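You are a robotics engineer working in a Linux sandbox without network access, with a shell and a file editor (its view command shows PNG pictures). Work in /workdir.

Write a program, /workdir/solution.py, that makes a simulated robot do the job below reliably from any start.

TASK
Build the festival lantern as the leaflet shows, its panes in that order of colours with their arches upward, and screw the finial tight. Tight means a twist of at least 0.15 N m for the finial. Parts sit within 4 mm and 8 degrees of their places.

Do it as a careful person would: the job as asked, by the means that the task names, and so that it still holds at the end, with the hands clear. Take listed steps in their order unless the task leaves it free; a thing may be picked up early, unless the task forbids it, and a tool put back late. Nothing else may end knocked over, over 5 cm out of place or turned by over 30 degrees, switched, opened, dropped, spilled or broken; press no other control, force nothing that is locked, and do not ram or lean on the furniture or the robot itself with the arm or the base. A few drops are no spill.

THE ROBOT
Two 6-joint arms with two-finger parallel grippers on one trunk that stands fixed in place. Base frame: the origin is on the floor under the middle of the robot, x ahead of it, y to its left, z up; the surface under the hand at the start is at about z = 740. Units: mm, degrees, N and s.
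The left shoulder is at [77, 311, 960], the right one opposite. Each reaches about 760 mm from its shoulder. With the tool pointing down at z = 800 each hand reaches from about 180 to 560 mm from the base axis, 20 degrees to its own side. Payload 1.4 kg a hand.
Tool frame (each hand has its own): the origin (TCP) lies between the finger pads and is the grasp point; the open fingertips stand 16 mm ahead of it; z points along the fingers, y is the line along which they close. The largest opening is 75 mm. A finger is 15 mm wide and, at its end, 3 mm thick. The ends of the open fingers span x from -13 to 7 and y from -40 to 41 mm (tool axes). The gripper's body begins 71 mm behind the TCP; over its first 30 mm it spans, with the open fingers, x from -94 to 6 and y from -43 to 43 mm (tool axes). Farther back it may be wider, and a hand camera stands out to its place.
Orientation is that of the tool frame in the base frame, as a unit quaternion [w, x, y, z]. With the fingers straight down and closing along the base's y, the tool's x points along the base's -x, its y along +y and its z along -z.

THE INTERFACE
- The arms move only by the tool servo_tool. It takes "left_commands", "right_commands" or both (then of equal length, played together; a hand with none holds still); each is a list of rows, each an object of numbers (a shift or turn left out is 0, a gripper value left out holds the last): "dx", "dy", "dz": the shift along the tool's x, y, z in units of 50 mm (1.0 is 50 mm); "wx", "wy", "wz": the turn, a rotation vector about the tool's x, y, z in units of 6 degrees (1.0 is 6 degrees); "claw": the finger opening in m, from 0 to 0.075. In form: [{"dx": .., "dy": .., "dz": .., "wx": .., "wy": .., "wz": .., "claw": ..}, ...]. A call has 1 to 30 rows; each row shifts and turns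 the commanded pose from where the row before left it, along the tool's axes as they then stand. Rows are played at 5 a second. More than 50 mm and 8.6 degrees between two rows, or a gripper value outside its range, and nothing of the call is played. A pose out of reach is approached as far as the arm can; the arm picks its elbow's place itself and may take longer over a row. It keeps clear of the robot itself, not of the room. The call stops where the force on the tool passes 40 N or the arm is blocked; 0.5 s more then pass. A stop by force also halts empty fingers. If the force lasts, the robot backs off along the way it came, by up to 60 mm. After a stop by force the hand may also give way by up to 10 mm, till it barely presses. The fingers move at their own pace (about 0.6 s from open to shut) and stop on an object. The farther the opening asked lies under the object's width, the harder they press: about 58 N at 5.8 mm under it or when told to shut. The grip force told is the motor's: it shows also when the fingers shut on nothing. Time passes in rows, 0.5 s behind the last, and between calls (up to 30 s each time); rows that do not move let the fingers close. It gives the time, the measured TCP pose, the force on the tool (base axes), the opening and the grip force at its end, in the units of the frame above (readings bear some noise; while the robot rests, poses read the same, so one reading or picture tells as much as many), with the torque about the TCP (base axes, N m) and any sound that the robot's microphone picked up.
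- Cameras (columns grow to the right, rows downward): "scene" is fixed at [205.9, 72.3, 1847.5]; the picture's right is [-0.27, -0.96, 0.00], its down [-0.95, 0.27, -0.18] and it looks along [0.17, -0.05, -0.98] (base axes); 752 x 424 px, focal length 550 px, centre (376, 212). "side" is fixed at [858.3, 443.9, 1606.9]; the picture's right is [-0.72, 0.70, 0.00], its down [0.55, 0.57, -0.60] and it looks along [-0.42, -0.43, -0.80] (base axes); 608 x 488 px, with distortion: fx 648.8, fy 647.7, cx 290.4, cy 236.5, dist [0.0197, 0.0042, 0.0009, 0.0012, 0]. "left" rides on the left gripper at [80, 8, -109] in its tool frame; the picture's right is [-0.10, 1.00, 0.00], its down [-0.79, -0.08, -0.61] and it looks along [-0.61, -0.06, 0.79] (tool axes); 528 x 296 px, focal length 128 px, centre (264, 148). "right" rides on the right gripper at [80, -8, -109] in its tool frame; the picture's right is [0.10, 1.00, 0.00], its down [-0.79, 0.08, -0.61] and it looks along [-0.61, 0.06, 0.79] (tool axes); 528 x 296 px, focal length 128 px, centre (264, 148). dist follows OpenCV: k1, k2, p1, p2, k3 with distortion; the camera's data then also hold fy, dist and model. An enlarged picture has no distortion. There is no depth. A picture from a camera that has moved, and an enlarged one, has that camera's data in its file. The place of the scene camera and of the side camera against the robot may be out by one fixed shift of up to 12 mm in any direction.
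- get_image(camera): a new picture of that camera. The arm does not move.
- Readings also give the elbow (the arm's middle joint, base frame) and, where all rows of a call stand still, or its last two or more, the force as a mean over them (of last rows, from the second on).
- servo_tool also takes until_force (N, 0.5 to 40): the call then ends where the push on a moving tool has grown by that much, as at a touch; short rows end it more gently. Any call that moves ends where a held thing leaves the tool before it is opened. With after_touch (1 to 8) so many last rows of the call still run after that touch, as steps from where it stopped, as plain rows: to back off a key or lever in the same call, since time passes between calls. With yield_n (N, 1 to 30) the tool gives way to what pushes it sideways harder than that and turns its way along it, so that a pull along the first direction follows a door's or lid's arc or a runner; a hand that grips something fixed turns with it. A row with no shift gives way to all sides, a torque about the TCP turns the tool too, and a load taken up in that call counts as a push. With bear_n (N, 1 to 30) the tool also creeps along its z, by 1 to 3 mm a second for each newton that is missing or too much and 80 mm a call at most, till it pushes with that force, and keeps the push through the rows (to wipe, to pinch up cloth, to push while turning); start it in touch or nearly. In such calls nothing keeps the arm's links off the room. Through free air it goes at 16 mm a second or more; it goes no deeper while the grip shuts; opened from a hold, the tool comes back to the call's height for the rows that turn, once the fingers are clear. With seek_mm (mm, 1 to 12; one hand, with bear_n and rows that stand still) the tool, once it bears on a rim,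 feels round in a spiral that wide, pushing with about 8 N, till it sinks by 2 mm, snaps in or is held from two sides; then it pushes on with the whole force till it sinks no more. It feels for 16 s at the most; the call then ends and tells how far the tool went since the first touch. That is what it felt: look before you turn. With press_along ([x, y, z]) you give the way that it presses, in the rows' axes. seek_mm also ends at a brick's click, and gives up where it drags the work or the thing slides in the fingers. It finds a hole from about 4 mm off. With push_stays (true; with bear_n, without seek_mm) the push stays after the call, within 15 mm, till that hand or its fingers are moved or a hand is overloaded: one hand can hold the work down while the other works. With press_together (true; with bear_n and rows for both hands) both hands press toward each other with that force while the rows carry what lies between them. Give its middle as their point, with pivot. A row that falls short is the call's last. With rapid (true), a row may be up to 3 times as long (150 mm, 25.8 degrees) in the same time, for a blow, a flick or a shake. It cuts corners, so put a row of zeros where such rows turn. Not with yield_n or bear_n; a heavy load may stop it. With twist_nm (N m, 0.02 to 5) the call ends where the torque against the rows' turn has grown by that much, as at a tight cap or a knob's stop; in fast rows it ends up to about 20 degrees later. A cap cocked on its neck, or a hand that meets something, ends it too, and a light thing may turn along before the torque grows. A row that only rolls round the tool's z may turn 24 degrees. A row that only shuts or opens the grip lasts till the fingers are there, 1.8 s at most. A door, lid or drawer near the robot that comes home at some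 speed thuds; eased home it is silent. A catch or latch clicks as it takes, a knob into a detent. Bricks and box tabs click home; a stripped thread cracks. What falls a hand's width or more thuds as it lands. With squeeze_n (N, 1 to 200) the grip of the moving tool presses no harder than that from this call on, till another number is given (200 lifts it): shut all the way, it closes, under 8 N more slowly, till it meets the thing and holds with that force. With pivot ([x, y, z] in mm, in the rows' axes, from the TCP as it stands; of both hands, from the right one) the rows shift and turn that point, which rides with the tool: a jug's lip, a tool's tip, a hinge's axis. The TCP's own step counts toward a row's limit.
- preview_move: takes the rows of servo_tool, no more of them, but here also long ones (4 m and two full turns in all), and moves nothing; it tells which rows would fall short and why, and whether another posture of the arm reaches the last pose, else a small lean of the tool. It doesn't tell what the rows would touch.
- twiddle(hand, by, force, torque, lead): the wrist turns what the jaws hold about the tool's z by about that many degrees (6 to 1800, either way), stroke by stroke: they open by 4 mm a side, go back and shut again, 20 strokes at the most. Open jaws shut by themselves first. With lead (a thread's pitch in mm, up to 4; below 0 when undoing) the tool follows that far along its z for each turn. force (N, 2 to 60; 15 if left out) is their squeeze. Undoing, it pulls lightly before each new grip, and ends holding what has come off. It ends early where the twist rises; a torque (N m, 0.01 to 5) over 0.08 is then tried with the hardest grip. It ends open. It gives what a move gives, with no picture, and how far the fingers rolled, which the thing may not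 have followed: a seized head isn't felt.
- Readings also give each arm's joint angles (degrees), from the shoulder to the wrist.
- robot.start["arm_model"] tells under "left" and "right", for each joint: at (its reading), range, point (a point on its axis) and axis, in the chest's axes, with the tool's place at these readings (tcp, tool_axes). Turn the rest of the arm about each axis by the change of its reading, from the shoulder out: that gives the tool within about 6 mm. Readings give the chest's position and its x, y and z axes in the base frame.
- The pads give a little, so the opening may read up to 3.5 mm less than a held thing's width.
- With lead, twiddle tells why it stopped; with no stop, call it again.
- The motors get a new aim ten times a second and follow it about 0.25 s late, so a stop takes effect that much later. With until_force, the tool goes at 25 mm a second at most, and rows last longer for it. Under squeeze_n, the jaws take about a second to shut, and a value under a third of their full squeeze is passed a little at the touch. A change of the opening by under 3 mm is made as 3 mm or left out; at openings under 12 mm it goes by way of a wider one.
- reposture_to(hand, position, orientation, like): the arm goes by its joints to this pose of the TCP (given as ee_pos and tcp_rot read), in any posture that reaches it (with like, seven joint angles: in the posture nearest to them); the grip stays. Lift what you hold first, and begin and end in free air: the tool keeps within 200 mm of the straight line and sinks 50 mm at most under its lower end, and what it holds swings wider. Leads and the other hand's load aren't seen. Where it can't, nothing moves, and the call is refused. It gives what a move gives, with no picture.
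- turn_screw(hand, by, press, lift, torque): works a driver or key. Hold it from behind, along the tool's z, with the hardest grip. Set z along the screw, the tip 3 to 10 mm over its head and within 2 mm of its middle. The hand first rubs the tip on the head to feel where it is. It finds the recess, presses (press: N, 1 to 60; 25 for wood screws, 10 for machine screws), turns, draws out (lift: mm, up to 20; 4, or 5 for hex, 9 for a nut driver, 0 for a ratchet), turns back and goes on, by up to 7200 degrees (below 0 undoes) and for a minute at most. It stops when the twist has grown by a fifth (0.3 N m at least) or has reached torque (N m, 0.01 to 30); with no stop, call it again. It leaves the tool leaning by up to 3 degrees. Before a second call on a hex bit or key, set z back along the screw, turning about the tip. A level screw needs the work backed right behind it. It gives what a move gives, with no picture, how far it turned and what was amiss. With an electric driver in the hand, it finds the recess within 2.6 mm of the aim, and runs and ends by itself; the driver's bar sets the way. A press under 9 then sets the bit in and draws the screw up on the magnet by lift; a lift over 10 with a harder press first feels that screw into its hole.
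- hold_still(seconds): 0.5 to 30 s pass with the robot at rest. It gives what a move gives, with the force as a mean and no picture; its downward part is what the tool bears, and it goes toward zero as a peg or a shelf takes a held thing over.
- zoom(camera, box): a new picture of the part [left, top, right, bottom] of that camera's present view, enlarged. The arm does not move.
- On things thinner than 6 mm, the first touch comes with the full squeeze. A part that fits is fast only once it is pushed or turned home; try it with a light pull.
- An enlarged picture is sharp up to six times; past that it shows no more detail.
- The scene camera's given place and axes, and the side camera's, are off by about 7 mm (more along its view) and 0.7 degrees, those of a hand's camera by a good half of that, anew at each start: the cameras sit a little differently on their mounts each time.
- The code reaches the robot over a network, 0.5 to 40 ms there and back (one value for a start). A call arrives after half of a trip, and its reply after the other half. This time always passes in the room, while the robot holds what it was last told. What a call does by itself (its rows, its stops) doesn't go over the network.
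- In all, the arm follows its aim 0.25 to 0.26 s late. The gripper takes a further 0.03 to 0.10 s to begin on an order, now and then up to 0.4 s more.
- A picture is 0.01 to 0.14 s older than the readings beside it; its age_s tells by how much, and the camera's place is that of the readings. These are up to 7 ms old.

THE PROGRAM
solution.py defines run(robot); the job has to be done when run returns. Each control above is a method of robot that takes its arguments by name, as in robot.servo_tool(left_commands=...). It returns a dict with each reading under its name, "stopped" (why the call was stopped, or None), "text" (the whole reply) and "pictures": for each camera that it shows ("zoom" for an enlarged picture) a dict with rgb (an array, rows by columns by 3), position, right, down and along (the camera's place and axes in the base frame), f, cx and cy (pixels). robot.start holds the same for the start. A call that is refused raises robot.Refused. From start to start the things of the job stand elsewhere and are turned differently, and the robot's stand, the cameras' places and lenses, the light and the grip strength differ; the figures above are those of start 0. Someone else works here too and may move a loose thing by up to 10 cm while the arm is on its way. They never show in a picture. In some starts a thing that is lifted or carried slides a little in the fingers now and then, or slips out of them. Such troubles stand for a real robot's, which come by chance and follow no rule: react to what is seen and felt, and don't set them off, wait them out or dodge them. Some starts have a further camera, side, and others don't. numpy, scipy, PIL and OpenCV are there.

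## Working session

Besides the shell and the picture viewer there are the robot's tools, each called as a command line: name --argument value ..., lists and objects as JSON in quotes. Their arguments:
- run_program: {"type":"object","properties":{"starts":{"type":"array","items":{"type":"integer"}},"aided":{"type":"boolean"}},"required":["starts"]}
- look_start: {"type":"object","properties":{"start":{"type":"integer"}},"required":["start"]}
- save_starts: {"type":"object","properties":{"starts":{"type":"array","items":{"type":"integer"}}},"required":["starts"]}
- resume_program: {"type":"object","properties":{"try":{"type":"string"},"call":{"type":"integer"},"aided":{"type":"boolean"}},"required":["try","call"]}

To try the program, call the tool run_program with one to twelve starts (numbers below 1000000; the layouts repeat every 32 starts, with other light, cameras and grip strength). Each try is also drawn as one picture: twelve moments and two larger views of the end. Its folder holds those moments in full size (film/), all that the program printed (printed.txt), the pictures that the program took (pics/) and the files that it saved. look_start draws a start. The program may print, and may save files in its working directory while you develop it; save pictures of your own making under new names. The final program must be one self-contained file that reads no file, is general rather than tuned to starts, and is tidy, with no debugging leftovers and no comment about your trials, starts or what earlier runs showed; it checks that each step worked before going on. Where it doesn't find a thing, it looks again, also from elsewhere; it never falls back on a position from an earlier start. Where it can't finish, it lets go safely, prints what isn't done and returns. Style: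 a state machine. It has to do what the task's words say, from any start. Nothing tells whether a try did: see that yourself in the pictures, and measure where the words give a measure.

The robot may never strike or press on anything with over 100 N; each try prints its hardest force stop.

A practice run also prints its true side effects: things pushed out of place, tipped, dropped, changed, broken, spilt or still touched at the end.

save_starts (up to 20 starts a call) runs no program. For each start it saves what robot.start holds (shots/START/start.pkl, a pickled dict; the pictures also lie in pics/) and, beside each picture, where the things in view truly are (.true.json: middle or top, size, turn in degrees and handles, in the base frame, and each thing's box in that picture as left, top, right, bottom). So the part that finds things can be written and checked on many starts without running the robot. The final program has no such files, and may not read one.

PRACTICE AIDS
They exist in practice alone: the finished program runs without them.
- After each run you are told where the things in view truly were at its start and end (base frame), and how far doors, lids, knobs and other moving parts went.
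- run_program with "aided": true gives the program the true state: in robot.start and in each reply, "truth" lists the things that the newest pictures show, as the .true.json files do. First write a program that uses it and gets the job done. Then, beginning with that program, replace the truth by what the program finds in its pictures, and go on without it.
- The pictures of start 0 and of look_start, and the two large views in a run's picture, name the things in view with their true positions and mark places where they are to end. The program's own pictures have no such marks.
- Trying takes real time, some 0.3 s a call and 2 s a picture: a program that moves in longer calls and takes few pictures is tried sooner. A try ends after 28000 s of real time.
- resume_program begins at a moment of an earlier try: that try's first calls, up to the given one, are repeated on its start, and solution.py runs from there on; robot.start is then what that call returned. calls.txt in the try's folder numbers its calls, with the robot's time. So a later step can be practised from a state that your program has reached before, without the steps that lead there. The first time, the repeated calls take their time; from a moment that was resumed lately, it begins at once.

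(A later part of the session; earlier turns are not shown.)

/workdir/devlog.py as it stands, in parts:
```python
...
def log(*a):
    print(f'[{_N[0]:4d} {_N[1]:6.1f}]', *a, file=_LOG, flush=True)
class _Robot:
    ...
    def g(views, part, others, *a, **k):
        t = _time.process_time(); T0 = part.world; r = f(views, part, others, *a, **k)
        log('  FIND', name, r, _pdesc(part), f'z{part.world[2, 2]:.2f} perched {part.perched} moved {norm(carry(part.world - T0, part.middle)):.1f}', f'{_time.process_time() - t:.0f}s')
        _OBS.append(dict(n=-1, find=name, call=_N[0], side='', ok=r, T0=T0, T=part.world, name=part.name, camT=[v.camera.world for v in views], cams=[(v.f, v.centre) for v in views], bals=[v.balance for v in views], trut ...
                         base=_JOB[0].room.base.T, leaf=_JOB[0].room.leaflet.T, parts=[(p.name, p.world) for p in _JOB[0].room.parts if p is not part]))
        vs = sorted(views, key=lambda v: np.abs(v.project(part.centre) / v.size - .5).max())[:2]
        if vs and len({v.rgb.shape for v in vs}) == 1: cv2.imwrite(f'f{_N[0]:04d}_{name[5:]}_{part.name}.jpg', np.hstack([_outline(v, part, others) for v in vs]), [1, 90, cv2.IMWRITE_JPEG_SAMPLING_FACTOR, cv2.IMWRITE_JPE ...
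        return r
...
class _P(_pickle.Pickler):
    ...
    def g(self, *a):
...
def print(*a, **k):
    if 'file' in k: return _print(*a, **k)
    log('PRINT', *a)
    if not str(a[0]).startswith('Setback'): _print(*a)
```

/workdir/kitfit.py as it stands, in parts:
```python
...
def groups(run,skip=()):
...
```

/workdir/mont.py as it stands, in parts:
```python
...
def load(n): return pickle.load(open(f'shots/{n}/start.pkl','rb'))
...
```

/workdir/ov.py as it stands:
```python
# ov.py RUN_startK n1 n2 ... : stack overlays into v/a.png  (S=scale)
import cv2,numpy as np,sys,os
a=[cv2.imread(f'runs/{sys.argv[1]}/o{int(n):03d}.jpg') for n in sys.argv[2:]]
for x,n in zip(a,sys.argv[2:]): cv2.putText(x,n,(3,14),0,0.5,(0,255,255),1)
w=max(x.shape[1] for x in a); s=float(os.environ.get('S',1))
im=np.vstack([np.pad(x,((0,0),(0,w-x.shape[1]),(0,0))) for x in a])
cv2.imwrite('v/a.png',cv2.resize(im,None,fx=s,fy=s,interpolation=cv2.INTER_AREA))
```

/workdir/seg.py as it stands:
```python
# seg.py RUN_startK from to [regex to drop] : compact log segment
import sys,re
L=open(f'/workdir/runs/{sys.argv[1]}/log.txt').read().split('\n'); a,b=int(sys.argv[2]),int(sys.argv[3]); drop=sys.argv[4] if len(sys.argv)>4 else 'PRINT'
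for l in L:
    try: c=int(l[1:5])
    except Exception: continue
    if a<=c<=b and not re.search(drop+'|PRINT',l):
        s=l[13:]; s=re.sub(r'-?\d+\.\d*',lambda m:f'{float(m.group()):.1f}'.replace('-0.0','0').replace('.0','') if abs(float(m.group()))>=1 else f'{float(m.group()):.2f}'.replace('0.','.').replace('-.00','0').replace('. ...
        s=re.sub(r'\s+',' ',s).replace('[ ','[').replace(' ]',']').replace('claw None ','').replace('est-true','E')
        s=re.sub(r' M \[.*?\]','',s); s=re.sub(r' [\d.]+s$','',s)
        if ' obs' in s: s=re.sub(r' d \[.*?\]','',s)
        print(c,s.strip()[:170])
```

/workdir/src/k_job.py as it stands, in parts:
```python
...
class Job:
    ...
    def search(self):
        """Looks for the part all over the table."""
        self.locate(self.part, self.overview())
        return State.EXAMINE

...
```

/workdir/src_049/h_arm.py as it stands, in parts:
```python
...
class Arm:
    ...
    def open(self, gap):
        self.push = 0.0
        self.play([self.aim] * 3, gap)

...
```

```bash
cd /workdir && cat rel.py
```

```text
import sys,re,glob,numpy as np
def vec(s): return np.array([float(x) for x in s.split()])
for d in sorted(glob.glob(f'runs/{sys.argv[1]}_*')):
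    L=open(d+'/log.txt').read().split('\n'); st=None; last=None; part=''; put=''
    for i,l in enumerate(L):
        if 'STATE ' in l: st=l.split('STATE ')[1].split()
        if '| put' in l: put=' '.join(l.split('| put ')[1].split(']')[1].split()[:2])
        m=re.search(r'play (\w) n\d+ claw (\S+) .*tcp \[(.*?)\] err \[(.*?)\].* F \[(.*?)\]',l)
        if ' ax[' in l and st and len(st)>1 and l[13:].split()[0]==st[1]: part=l[13:]
        if m:
            e=vec(m[4])
            if st and st[0]=='release' and m[2]!='None' and st[1] in ('pillar','green','pink','blue'):
                nxt=next(x for x in L[i:] if ' obs' in x)
                p=vec(re.search(r'\[(.*?)\]',part)[1]); ax=vec(re.search(r'ax\[(.*?)\]',part)[1])
                print(d[-2:],l[1:5],st[1][:3],m[1],put,p.round(0),'ax',ax.round(1),'jump',(e-last[0]).round(1),'F',last[1].round(0),'sup',nxt.split('sup ')[1].split()[0].split('/')[1])
            last=(e,vec(m[5]))
```

```bash
cd /workdir && cat > rel2.py <<'EOF'
import sys,re,glob,pickle,numpy as np
np.set_printoptions(precision=1,suppress=True,linewidth=220)
def vec(s): return np.array([float(x) for x in s.split()])
rows=[]
for run in sys.argv[1:]:
  for d in sorted(glob.glob(f'/workdir/runs/{run}_*')):
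    try: O={o['n']:o for o in pickle.load(open(d+'/obs.pkl','rb')) if o['n']>0}
    except Exception as e: continue
    L=open(d+'/log.txt').read().split('\n'); st=None; last=None; n=0; nobs=0
    for i,l in enumerate(L):
        if 'STATE ' in l: st=l.split('STATE ')[1].split(); nobs=0
        m=re.search(r' obs(\d+) ',l)
        if m: n=int(m[1]); nobs+=1
        if 'pillar [' in l and ' moved ' in l: part=l
        m=re.search(r'play (\w) n\d+ claw (\S+) .*tcp \[(.*?)\] err \[(.*?)\].* F \[(.*?)\] M \[(.*?)\] gap (\S+) g(\S+)',l)
        if m:
            if st and st[0]=='release' and m[2]!='None' and st[1]=='pillar' and nobs:
                o=O[n]; R=o['tool'][:3,:3]; p=vec(re.search(r'pillar \[(.*?)\]',part)[1]); ax=vec(re.search(r'ax\[(.*?)\]',part)[1])
                jump=(vec(m[4])-vec(last[4]))
                j=next(k for k in range(i,len(L)) if 'STATE check' in L[k]); k=next(k for k in range(j+1,len(L)) if 'STATE ' in L[k] or k==len(L)-1)
                blk='\n'.join(L[i-1:k+1]); bad='SETBACK' in blk or 'DOUBTFUL' in blk or 'thud' in blk
                t=o['truth']; t=(t['things'] if isinstance(t,dict) else t) if t else []
                tl=re.search(r'tilt (\d+)',part)
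                rows.append(dict(id=d[-12:]+' '+l[1:5],side=m[1],p=p,ax=ax,tilt=np.degrees(np.arccos(-R[2,2])),yz=R[2,1],h=o['tool'][2,3]-p[2],jump=jump,jt=jump@R,F=vec(last[5]),Ft=vec(last[5])@R,bad=bad,g=float(last[8]),gap=float(last[7]),tt=int(tl[1]) if tl else -1,nobs=nobs,rel=(p+[0,0,74]-o['tool'][:3,3])@R))
            last=m
pickle.dump(rows,open('/tmp/rel.pkl','wb'))
print(len(rows),sum(r['bad'] for r in rows))
for r in rows:
    if r['bad']: print(r['id'],r['side'],r['p'].round(),'ax',r['ax'],'tt',r['tt'],f"tilt{r['tilt']:.0f} h{r['h']:.0f} jump",r['jump'],'tool',r['jt'],'F',r['F'],r['g'],r['gap'],r['nobs'],r['rel'])
for k in ('jump','jt','F','ax','rel'):
    a=np.array([r[k] for r in rows if r['p'][2]>10]); print(k,np.percentile(a,[2,10,50,90,98],axis=0).T.round(1).tolist())
print(sum(r['side']=='r' for r in rows), sum(r['p'][2]<10 for r in rows), np.bincount([r['tt']+1 for r in rows]))
EOF
python3 rel2.py 045 048 049 | cut -c1-260
```

```text
219 4
/045_start96  383 l [-57. -33.  16.] ax [0.  0.1] tt 0 tilt40 h80 jump [-0.1  0.3  0.2] tool [ 0.1  0.1 -0.3] F [-1.2  0.   6.6] 28.4 13.8 1 [ 1.  -0.2  6.7]
/045_start96  831 r [ 61. -19.  16.] ax [-2.  -1.1] tt 2 tilt73 h72 jump [ -5.6  -3.7 -12. ] tool [13.4 -2.  -2.7] F [0.2 0.4 1.5] 27.8 14.1 7 [-6.   0.6 14.1]
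049_start130  318 r [58. 33. 16.] ax [-0.1  0.1] tt 0 tilt41 h80 jump [-0.7 -0.7 -1.4] tool [ 1.6 -0.4  0.5] F [-0.9 -0.5  3.7] 27.8 14.0 3 [ 0.8 -0.1  7. ]
049_start135 1006 r [-58.  34.  16.] ax [-0.3  0.1] tt 1 tilt72 h81 jump [-2.9 -1.3 -5.8] tool [ 6.4 -0.2 -1.3] F [-0.8 -0.3  3.8] 28.9 14.0 2 [ 2.7 -0.1 13.1]
jump [[-6.8, -5.4, -2.6, -0.3, 0.4], [-2.6, -1.6, 1.2, 3.4, 4.8], [-12.0, -7.5, -3.4, -0.5, 1.2]]
jt [[-1.5, 0.2, 4.7, 9.9, 13.7], [-1.1, -0.6, -0.0, 0.7, 1.1], [-2.1, -0.8, -0.0, 1.3, 2.4]]
F [[-2.5, -1.6, -0.6, 0.7, 1.3], [-1.5, -1.0, 0.1, 1.3, 1.8], [1.4, 2.3, 4.2, 6.6, 8.5]]
ax [[-0.7, -0.5, -0.2, -0.0, 0.1], [-0.3, -0.1, 0.1, 0.4, 0.6]]
rel [[-12.7, -0.7, 0.4, 1.6, 3.6], [-0.4, -0.3, -0.0, 0.2, 0.4], [4.3, 5.1, 5.8, 6.9, 13.8]]
59 0 [  0 188  28   3]
```

```bash
cd /workdir && grep -E "STATE (examine|search|nudge|recover)|FIND|take |DOUBT|SETB" runs/049_start135/log.txt | awk -F'[][]' '{split($2,a," "); if (a[1]>=630 && a[1]<=1030) print}' | cut -c1-250 | head -60; python3 ov.py 049_start135 167 168 169
```

```text
[ 638  599.2]   DOUBTFUL ['pillar [-57.68 -32.24  15.92] ax[-0.05 -0.03] | est-true [-57.73  31.73  -0.08] tilt 0', 'pillar [-1.35 67.32 16.04] ax[-0.15  0.01] | est-true [-57.48  32.33   0.04] tilt 0', 'pillar [-58.    33.81  15.96] ax[-0.08 -0.07] 
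[ 638  599.2] STATE examine green sb0.0 rt1212
[ 646  618.5]   FIND find_near False pillar [-57.68 -32.24  15.92] ax[-0.05 -0.03] | est-true [-57.73  31.73  -0.08] tilt 0 z1.00 perched False moved 0.0 1s
[ 646  618.5] STATE search green sb1.0 rt1229
[ 654  626.5]   FIND find_part True pillar [-91.96  25.46   7.17] ax[-57.26  -1.93] | est-true [ 0.07 -0.33 -0.81] tilt 90 z0.00 perched False moved 120.6 2s
[ 654  626.5] STATE examine green sb1.0 rt1240
[ 657  634.5]   DOUBTFUL ['pillar [55.59 34.47 16.1 ] ax[-0.08 -0.01] | est-true [-0.48 -0.53  0.1 ] tilt 0']
[ 660  638.0]   FIND find_near True pillar [-91.59  26.16   6.92] ax[-57.25  -2.31] | est-true [ 0.45  0.02 -0.88] tilt 90 z0.00 perched False moved 0.5 1s
[ 660  638.0] STATE examine green sb1.0 rt1252
[ 666  647.0]   FIND find_near False pillar [-1.63 67.57 16.04] ax[-0.15  0.01] | est-true [-57.77  32.58   0.04] tilt 0 z1.00 perched False moved 0.0 2s
[ 666  647.0] STATE search green sb2.0 rt1263
[ 675  657.0]   FIND find_part True pillar [-70.17 112.85   7.2 ] ax[55.87 12.7 ] | est-true [ 4.52  1.59 -0.82] tilt 90 z-0.00 perched False moved 85.8 2s
[ 675  657.0] STATE examine green sb2.0 rt1273
[ 682  671.3]   FIND find_near True pillar [-70.41 112.25   8.4 ] ax[55.79 13.07] | est-true [4.2  1.34 0.25] tilt 90 z-0.00 perched False moved 1.1 2s
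[ 682  671.3] STATE examine green sb2.0 rt1288
[ 688  680.6]   FIND find_near False pillar [-58.47  34.39  15.96] ax[-0.08 -0.07] | est-true [86.45 10.32 60.96] tilt 90 z1.00 perched False moved 0.0 1s
[ 688  680.6] STATE search green sb3.0 rt1297
[ 696  688.8]   FIND find_part True pillar [21.09 89.56  7.21] ax[47.01 32.76] | est-true [ 0.57 -0.14 -0.81] tilt 90 z-0.00 perched False moved 162.1 2s
[ 696  688.8] STATE examine green sb3.0 rt1306
[ 703  701.8]   FIND find_near True pillar [20.39 89.98  8.37] ax[47.19 32.49] | est-true [0.04 0.03 0.2 ] tilt 90 z-0.00 perched False moved 1.1 1s
[ 703  701.8] STATE examine green sb3.0 rt1318
[ 712  723.1]   FIND find_near True pillar [56.32 35.09 15.29] ax[-0.08  0.  ] | est-true [ 0.25  0.09 -0.71] tilt 0 z1.00 perched False moved 1.0 1s
[ 714  723.1]    take r at [-92.  26.   7.] tilt34 w14.4 c1.8 q[ 43.  29. 126.  -4. 108.  37.] | put r at [-58. -32.  16.] tilt56 w14.4 c7.2 q[ 48.  58.  81.  53. 145. -76.]
[ 729  739.5]   FIND find_in_hand True pillar [-196.23   21.5    28.88] ax[57.24  2.52] | est-true [ 1.71 -0.17  1.2 ] tilt 90 z-0.01 perched False moved 1.5 0s
[ 729  739.5] SETBACK fetch the pillar has slid in the fingers
[ 729  739.5] STATE recover pillar sb4.0 rt1362
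[ 729  739.5]    take r at [-91.  27.   7.] tilt34 w14.4 c1.7 q[ 42.  29. 126.  -4. 107.  37.] | put r at [-157. -294.    7.] tilt34 w14.4 c1.4 q[-12.  25. 135.  -2. 115.  43.]
[ 738  760.3] STATE examine pillar sb4.5 rt1396
[ 744  767.3]   FIND find_near True pillar [-107.86 -386.12    8.75] ax[-28.45  49.73] | est-true [-0.19 -0.12  0.9 ] tilt 90 z0.00 perched False moved 4.6 1s
[ 744  767.3]    take r at [-108. -386.    9.] tilt48 w14.4 c2.0 q[ -9.  24. 150. -32. 121.  44.] | put r at [-58. -32.  16.] tilt42 w14.4 c3.7 q[ 45.  50.  86.  49. 132. -83.]
[ 785  803.2]   FIND find_in_hand True pillar [-63.1  -25.84  41.37] ax[-0.2  -0.16] | est-true [-0.29  0.01  0.37] tilt 0 z1.00 perched False moved 0.1 0s
[ 803  812.7]   FIND find_in_hand True pillar [-57.75 -31.92  16.08] ax[0.1  0.07] | est-true [-0.66  0.15  0.08] tilt 0 z1.00 perched False moved 0.1 0s
[ 818  819.1]    take r at [-70. 112.   8.] tilt24 w14.4 c10.4 q[35. 71. 44. 42. 89. 24.] | put r at [-130. -287.    7.] tilt22 w14.4 c1.8 q[-20.  32. 116.  25. 111.  69.]
[ 838  848.6]   FIND find_in_hand True pillar [-69.88 112.18  26.26] ax[55.67 13.53] | est-true [ 3.61  0.7  -0.46] tilt 89 z-0.01 perched False moved 1.4 0s
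[ 848  866.2] STATE examine pillar sb5.0 rt1596
[ 854  872.3]   FIND find_near True pillar [-125.29 -388.74    8.07] ax[-0.35 57.29] | est-true [-0.61 -0.74  0.17] tilt 90 z0.00 perched False moved 6.2 1s
[ 854  872.3]    take r at [-125. -389.    8.] tilt22 w14.4 c2.2 q[  2.  31. 129.  11. 110. -88.] | put r at [-0. 68. 16.] tilt70 w14.4 c1.4 q[ 40.  38. 118. -42. 117.  12.]
[ 875  897.7]   FIND find_in_hand True pillar [-2.43 69.78 46.08] ax[0.38 0.02] | est-true [-0.08 -0.2   0.08] tilt 0 z1.00 perched False moved 0.1 0s
[ 902  915.3]    take l at [  9. 118.   8.] tilt36 w14.4 c20.9 q[ 29.  71.  47.  34. 113.  34.] | put l at [-157.  -34.    7.] tilt36 w14.4 c2.3 q[53. 61. 68. 15. 85. -5.]
[ 942  978.3] STATE examine pillar sb5.5 rt1841
[ 950  998.5]   DOUBTFUL ['pillar [56.44 34.59 16.12] ax[-0.16  0.04] | est-true [-0.71 -0.37  0.12] tilt 0']
[ 950  998.5]   FIND find_near True pillar [-157.35  -32.37    7.21] ax[ 28.54 -49.68] | est-true [ 0.05 -0.32  0.22] tilt 90 z0.00 perched False moved 1.9 2s
[ 950  998.5] STATE examine pillar sb5.5 rt1857
[ 956 1007.6]   FIND find_near True pillar [56.94 35.07 15.42] ax[-0.1   0.04] | est-true [-0.16  0.11 -0.58] tilt 0 z1.00 perched False moved 1.0 2s
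[ 958 1007.6]    take r at [-157.  -32.    7.] tilt20 w14.4 c3.1 q[ 5. 47. 97. 46. 72. 63.] | put r at [-57.  34.  16.] tilt70 w14.4 c1.0 q[ 38.  28. 138. -55. 106.   7.]
[1013 1067.1]   DOUBTFUL ['pillar [56.45 34.63 16.15] ax[-0.15 -0.  ] | est-true [-0.69 -0.38  0.15] tilt 0']
[1013 1067.1] STATE examine pillar sb5.5 rt1995
[1020 1083.8]   FIND find_near True pillar [56.95 35.08 15.14] ax[-0.06  0.13] | est-true [-0.11  0.2  -0.86] tilt 0 z1.00 perched False moved 1.3 2s
[1022 1083.8]    take l at [-100.  352.    0.] tilt40 w4 c3.8 q[ -7.  32. 102.  53.  50. -99.] | put l at [-28. -48.  16.] tilt40 w4 c9.1 q[ 46.  59.  53.  29. 100.  13.]
```

View /workdir/v/a.png

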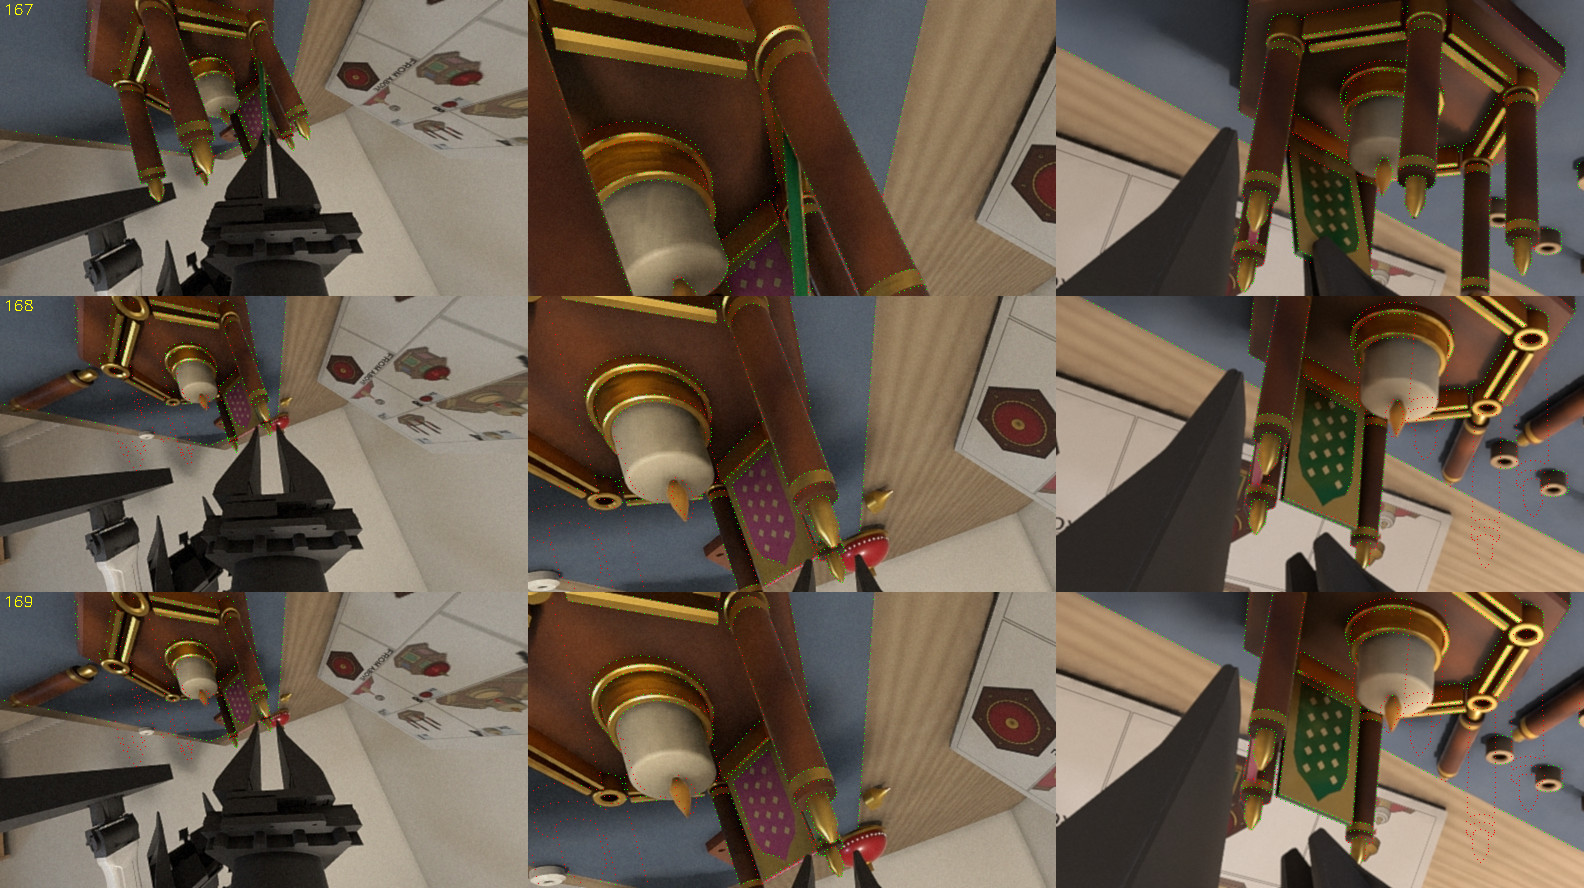

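```bash
cd /workdir && cat > lean.py <<'EOF'
import sys,re,glob
for run in sys.argv[1:]:
  for d in sorted(glob.glob(f'/workdir/runs/{run}_*')):
    L=open(d+'/log.txt').read().split('\n')
    for i,l in enumerate(L):
        if "'squeeze_n': 3.0" in l:
            j=next((k for k in range(i+1,len(L)) if 'STATE ' in L[k] or "'squeeze_n': 3.0" in L[k]),None)
            if 'release' not in L[j]: continue
            put=next(L[k] for k in range(i,0,-1) if '| put' in L[k]).split('| put ')[1]
            ax=next(L[k] for k in range(j,0,-1) if ' ax[' in L[k]); ax=re.search(r'\[[^\]]*\] ax\[.*?\]',ax[13:])[0]
            P=[re.search(r'err (\[.*?\]) .*F (\[.*?\]) M.*gap (\S+)',x).groups() for x in (L[j-2],L[j-1],L[j+1])]
            k=[k for k in range(j+1,len(L)) if 'STATE ' in L[k]][1]; blk='\n'.join(L[j:k+1])
            f=lambda s:' '.join(s.split()).replace('[ ','[')
            print(d[-12:-9],d[-3:],l[1:5],put[0],put.split('tilt')[1][:2],f(ax),'|',' | '.join(f(f'{a} F{b} {c}') for a,b,c in P),'BAD' if 'DOUBT' in blk or 'SETBACK' in blk else '')
EOF
python3 lean.py 045 048 049 | cut -c1-250
```

```text
045 100 1007 l 35 [58.02 -0.35 24.11] ax[-10. -0.17] | [-6.6 0.55 0.61] F[-2.6 0.4 0.6] 4.1 | [-5.45 -0.25 2.66] F[-2.9 1.5 2.9] 4.3 | [-6.52 -0.35 1.83] F[-0.1 -0.2 0.6] 18.3 BAD
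045 101  534 l 24 [30.31 -49.21 23.87] ax[-6.77 11.83] | [-3.77 3.01 -1.49] F[-2.3 0.1 2. ] 5.3 | [-4.82 0.07 1.9 ] F[-0.8 0.1 6.8] 6.2 | [0.09 -0.79 1.51] F[-0.2 1.1 -0.2] 18.2 
045 102  552 l 27 [29.13 -49.67 24.32] ax[-7.57 12.03] | [-3.78 3.16 0.21] F[-3.1 1.8 2.5] 4.9 | [-1.1 0.45 4.07] F[-1.6 1.4 2.9] 5.7 | [-1.82 0.55 -0.04] F[-1.6 0.9 -0.5] 17.9 
045 102  606 l 27 [57.82 -0.09 24.87] ax[-17.58 0.35] | [-7.73 -1.77 -1.32] F[-4.5 1.3 0.5] 6.1 | [-5.53 -2.68 1.9 ] F[-3.4 -0.9 1.2] 6.5 | [-4.1 -1.39 0.83] F[-0.5 -0.3 0.9] 17.5 
045 103  590 l 48 [58.04 -1.1 25.89] ax[-17.91 0.05] | [-5.8 -2.23 0.69] F[-3.8 2. 1.8] 6.0 | [-3.65 -2.85 2.83] F[-2.3 0.6 2.3] 6.4 | [-0.32 -1.24 0.57] F[0.8 -0.2 -0.4] 18.4 
045 104  598 l 36 [57.72 0.1 24.77] ax[-10.09 -0.13] | [-7.45 -0.57 1.21] F[-2. 1.7 -0.8] 4.0 | [-5.93 -1.22 4.05] F[-3.2 0.8 1.4] 4.3 | [-2.71 -1.54 2.6 ] F[-2.4 2.3 0.4] 18.3 Traceback (most recent call last):
  File "/workdir/lean.py", line 11, in <module>
    P=[re.search(r'err (\[.*?\]) .*F (\[.*?\]) M.*gap (\S+)',x).groups() for x in (L[j-2],L[j-1],L[j+1])]
       ^^^^^^^^^^^^^^^^^^^^^^^^^^^^^^^^^^^^^^^^^^^^^^^^^^^^^^^^^^^^^^^
AttributeError: 'NoneType' object has no attribute 'groups'
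```

```bash
cd /workdir && python3 seg.py 049_start134 700 790 | cut -c1-200 | head -120
```

```text
700 play l n6 claw 0 {'squeeze_n': 30} tcp [49.6 276.4 91.3] err [-1.4 -2 .35] .36 F [.40 0 .60] gap 3.2 g31.9
701 play l n5 tcp [48.5 276.7 105.9] err [-1.9 -1.6 -2.1] .30 F [-.60 -.80 -.60] gap 3.2 g31.6
702 play l n5 tcp [48.2 275.8 122.2] err [-1.6 -2 -.70] .46 F [-.50 0 0] gap 3.1 g30.9
704 obs183 l tcp [47.6 276.6 122.2] sup 397/.88
704 green [48.1 272.2 30.9] ax[-.36 .24] | E [-.19 .37 .94] tilt 0 moved [-.08 .26 -.01 .20 .13 .12] sup 51/.89
704 STATE carry green sb0 rt1313
706 play l n31 tcp [-76 2.3 125.8] err [-2.7 -1.1 .14] .33 F [.40 -.90 .10] gap 3.1 g31.4
709 obs184 l tcp [-76.5 .64 127.8] sup 1395/.74
709 green [-76 -3.5 36.2] ax[-.36 .06] | E [-.32 -.42 .24] tilt 0 moved [-.11 -.09 -.22 -.02 .08 .01] sup 92/.88
709 STATE fit green sb0 rt1323
710 play l n2 tcp [-74.7 2.7 128] err [-1.9 -1.8 .10] .06 F [-.90 .60 .50] gap 3.1 g31.3
713 obs185 l tcp [-74.4 3.4 128.1] sup 1427/.73
713 green [-73.9 -.70 36.4] ax[-.43 .08] | E [-.19 .36 .39] tilt 0 moved [-.03 .18 -.18 .15 .01 .05] sup 91/.71
714 play l n2 tcp [-74.2 3.5 128.1] err [-.94 -1.7 .64] .11 F [-1.4 -.10 -1] gap 3.1 g31.5
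717 obs186 l tcp [-74.3 3.4 128.1] sup 1431/.72
717 green [-73.8 -.75 36.4] ax[-.45 .12] | E [-.11 .33 .35] tilt 0 moved [-.02 .05 .02 .04 .02 .02] sup 93/.68
718 play l n2 tcp [-75.6 3.9 126.5] err [-1.9 -1.5 -.60] .33 F [1 -.50 -.90] gap 3.1 g31.8
721 obs187 l tcp [-75.5 4.2 126.2] sup 1408/.74
721 green [-75.3 .57 34.7] ax[-.20 -.21] | E [-.45 .41 .66] tilt 0 moved [.04 -.21 .16 -.17 -.04 .05] sup 93/.86
722 play l n6 tcp [-57.6 4 121.3] err [-1.4 -1.2 -.29] .25 F [-1.1 .10 -.30] gap 3.1 g31.3
725 obs188 l tcp [-57.8 3.7 121.7] sup 1443/.74
725 green [-57.3 .17 30.1] ax[-.38 -.33] | E [-.58 -.08 .12] tilt 0 moved [-.02 -.19 -.06 -.13 .03 .01] sup 9/.89
726 play l n3 tcp [-57.7 3.8 115.6] err [-1.7 -.83 .68] .09 F [.40 -.60 .80] gap 3.1 g31.4
729 obs189 l tcp [-57.6 4.1 115.2] sup 1428/.74
729 green [-57.2 .79 23.8] ax[-.36 -.43] | E [-.44 .47 .75] tilt 0 moved [-.01 -.05 .15 -.04 .01 .01] sup 2/1
730 play l n4 tcp [-57.8 3.4 107.4] err [-1.6 -.92 2.4] .16 F [1.2 .80 5.9] gap 3.1 g31.2
733 obs190 l tcp [-57.3 4 108.1] sup 1414/.75
733 green [-56.8 .58 16.6] ax[-.45 -.39] | E [-.10 .29 .59] tilt 0 moved [0 0 0 0 0 0] sup 0/0
735 FIND find_in_hand False green [-56.8 .58 16.6] ax[-.45 -.39] | E [-.10 .29 .59] tilt 0 z1 perched False moved 0
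735 SETBACK fit the green is not to be seen in the hand
735 STATE recover green sb1 rt1361
736 play l n4 tcp [-58 4.3 121.7] err [-1.9 -.66 -2.5] .21 F [-.30 0 -.20] gap 3.1 g31.8
737 play l n5 tcp [-76.4 3.1 125.9] err [-2.6 -1.7 -1.7] .38 F [.50 -.70 -.40] gap 3.1 g31.2
737 STATE plan green sb1 rt1366
737 take l at [50 272 0] tilt20 w4 c7.6 q[-2 59 49 74 70 -92] | put l at [-57 0 16] tilt20 w4 c12 q[33 44 72 54 72 -56]
737 STATE carry green sb1 rt1366
738 play l n26 tcp [-77.5 3.1 125.5] err [-2.8 -.80 -.05] .30 F [0 -.50 -.30] gap 3.1 g30.9
741 obs191 l tcp [-77.7 2.8 125.2] sup 1398/.75
741 green [-77.6 -1.5 33.6] ax[-.13 .20] | E [-.72 .69 .58] tilt 0 moved [-.08 .36 -.14 .26 .03 -.06] sup 86/.92
741 STATE fit green sb1 rt1375
742 play l n2 tcp [-75.3 3.5 126.8] err [-2.1 -1.6 .07] .36 F [-.20 .40 .50] gap 3.1 g31.1
745 obs192 l tcp [-75.8 3 126.5] sup 1414/.74
745 green [-75.7 -1.3 34.9] ax[-.16 .19] | E [-.76 -.16 .94] tilt 0 moved [.05 -.07 .02 -.05 -.05 .03] sup 94/.92
746 play l n2 tcp [-75.3 4.2 126.4] err [-2.2 -1.5 -.45] .22 F [-.50 -1.2 -.10] gap 3.1 g31.6
749 obs193 l tcp [-75.2 4.2 126.5] sup 1448/.75
749 green [-75.1 -.03 34.9] ax[-.17 .14] | E [-.20 .07 .88] tilt 0 moved [-.05 -.02 0 -.01 .04 -.02] sup 92/.88
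750 play l n6 tcp [-57.2 4.9 123] err [-1.9 -.83 .45] .19 F [-.80 .50 -1] gap 3.1 g31.3
753 obs194 l tcp [-57.3 4.7 123] sup 1466/.75
753 green [-57.2 .73 31.5] ax[-.17 -.07] | E [-.37 .68 .51] tilt 0 moved [.05 -.24 .08 -.17 -.01 .01] sup 9/.83
754 play l n3 tcp [-57.7 3.8 115.7] err [-2.5 -.81 .92] .25 F [.90 0 -.10] gap 3.1 g31.4
757 obs195 l tcp [-57.2 4.6 115.6] sup 1445/.75
757 green [-57.2 .92 24.2] ax[-.15 -.24] | E [-.27 .74 .23] tilt 0 moved [.02 -.16 .15 -.12 -.01 0] sup 3/.90
758 play l n4 tcp [-57.6 3.2 107.5] err [-2.2 -1.1 2.8] .33 F [1.8 -.80 5.1] gap 3.1 g30.7
761 obs196 l tcp [-57.4 3.5 108] sup 1411/.74
761 green [-57.1 -.19 16.7] ax[-.33 -.23] | E [-.32 .63 .68] tilt 0 moved [0 0 0 0 0 0] sup 0/0
763 FIND find_in_hand False green [-57.1 -.19 16.7] ax[-.33 -.23] | E [-.32 .63 .68] tilt 0 z1 perched False moved 0
763 SETBACK fit the green is not to be seen in the hand
763 STATE recover green sb2 rt1405
764 play l n4 tcp [-57.9 3.4 122.1] err [-2.2 -.71 -1.9] .24 F [.50 .20 -.60] gap 3.1 g31.2
765 play l n5 tcp [-76.1 2.2 126.7] err [-2.7 -1.8 -.79] .44 F [1.2 -1.2 .30] gap 3.1 g31.5
765 STATE plan green sb2 rt1410
765 take l at [50 272 0] tilt20 w4 c7.6 q[-2 59 49 74 70 -92] | put l at [-100 352 0] tilt20 w4 c2.1 q[-10 23 109 45 110 79]
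765 STATE carry green sb2 rt1411
767 play l n44 tcp [-103.3 346.9 122.4] err [-3.1 -1.6 -.07] .31 F [-.10 -1.1 .20] gap 3.1 g31.6
769 obs197 l tcp [-101.4 346 121.8] sup 359/.89
769 green [-100.7 349.5 30.5] ax[-.49 .45] | E [-.06 -.19 1.5] tilt 1 moved [0 -.41 .06 -.32 -.13 -.17] sup 46/.95
769 STATE fit green sb2 rt1424
770 play l n5 tcp [-102 349.9 105.8] err [-2.9 -.99 -.10] .35 F [-.10 -.10 -.20] gap 3.1 g31.4
772 obs198 l tcp [-102.4 348.9 105.6] sup 357/.87
772 green [-101.5 352.8 14.3] ax[-.67 .08] | E [-.95 -.10 1.4] tilt 1 moved [.02 .35 -.01 .24 -.03 -.03] sup 44/.86
773 play l n2 tcp [-100.8 349.8 106.1] err [-2.2 -.49 -.48] .37 F [1.1 -.40 .50] gap 3.1 g30.8
775 obs199 l tcp [-100.8 349.6 105.7] sup 351/.88
775 green [-99.8 353.8 14.4] ax[-.67 -.08] | E [-.35 -.22 1.4] tilt 1 moved [-.05 .14 -.04 .10 .03 0] sup 42/.93
776 play l n3 tcp [-100.6 348.8 99.4] err [-2.1 -.82 .16] .28 F [-.20 -.10 -.50] gap 3.1 g31.8
778 obs200 l tcp [-101 349.5 99.8] sup 358/.88
778 green [-100.1 353.7 8.4] ax[-.64 -.09] | E [-.57 -.36 1.4] tilt 0 moved [.10 -.04 -.03 -.04 -.07 0] sup 41/.90
779 play l n4 tcp [-101.1 347.8 91.8] err [-2.6 -.45 2.4] .20 F [-.20 .70 7.3] gap 3.1 g31.8
781 obs201 l tcp [-100.9 347.7 92.2] sup 357/.89
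781 green [-99.9 352.3 .80] ax[-.69 -.29] | E [-.45 .06 .80] tilt 0 moved [-.03 .02 -.09 .01 .01 -.02] sup 41/.90
781 STATE release green sb2 rt1436
782 play l n3 claw 18 tcp [-101.6 347.7 90.6] err [-3.3 -.45 .73] .20 F [0 .20 1] gap 18.1 g.10
783 play l n5 tcp [-102 342.3 122.9] err [-2.6 -.32 -1.1] .17 F [0 .80 .90] gap 18.1 g.10
783 STATE check green sb2 rt1440
785 obs202 l tcp [-101.8 342 121.7] sup 357/.88
785 green [-97.8 352.7 -.48] ax[-4.4 -.91] | E [.90 .05 -.61] tilt 3 moved [2.2 .73 -.48 .91 -4.4 -.05] sup 62/.82
785 SETBACK check the green does not sit in its place
785 STATE recover green sb3.5 rt1441
785 STATE examine green sb3.5 rt1441
786 play l n10 tcp [-105.5 329.2 166] err [-2.1 -1.1 -.60] .39 F [.20 .30 -.10] gap 18.1 g0
788 obs203 l tcp [-104.7 329.3 166.2] sup 296/.90
789 play l n16 tcp [-99.1 344.5 161.3] err [-4.3 -1.6 -1.5] .38 F [.20 .60 -.70] gap 18.1 g0
```

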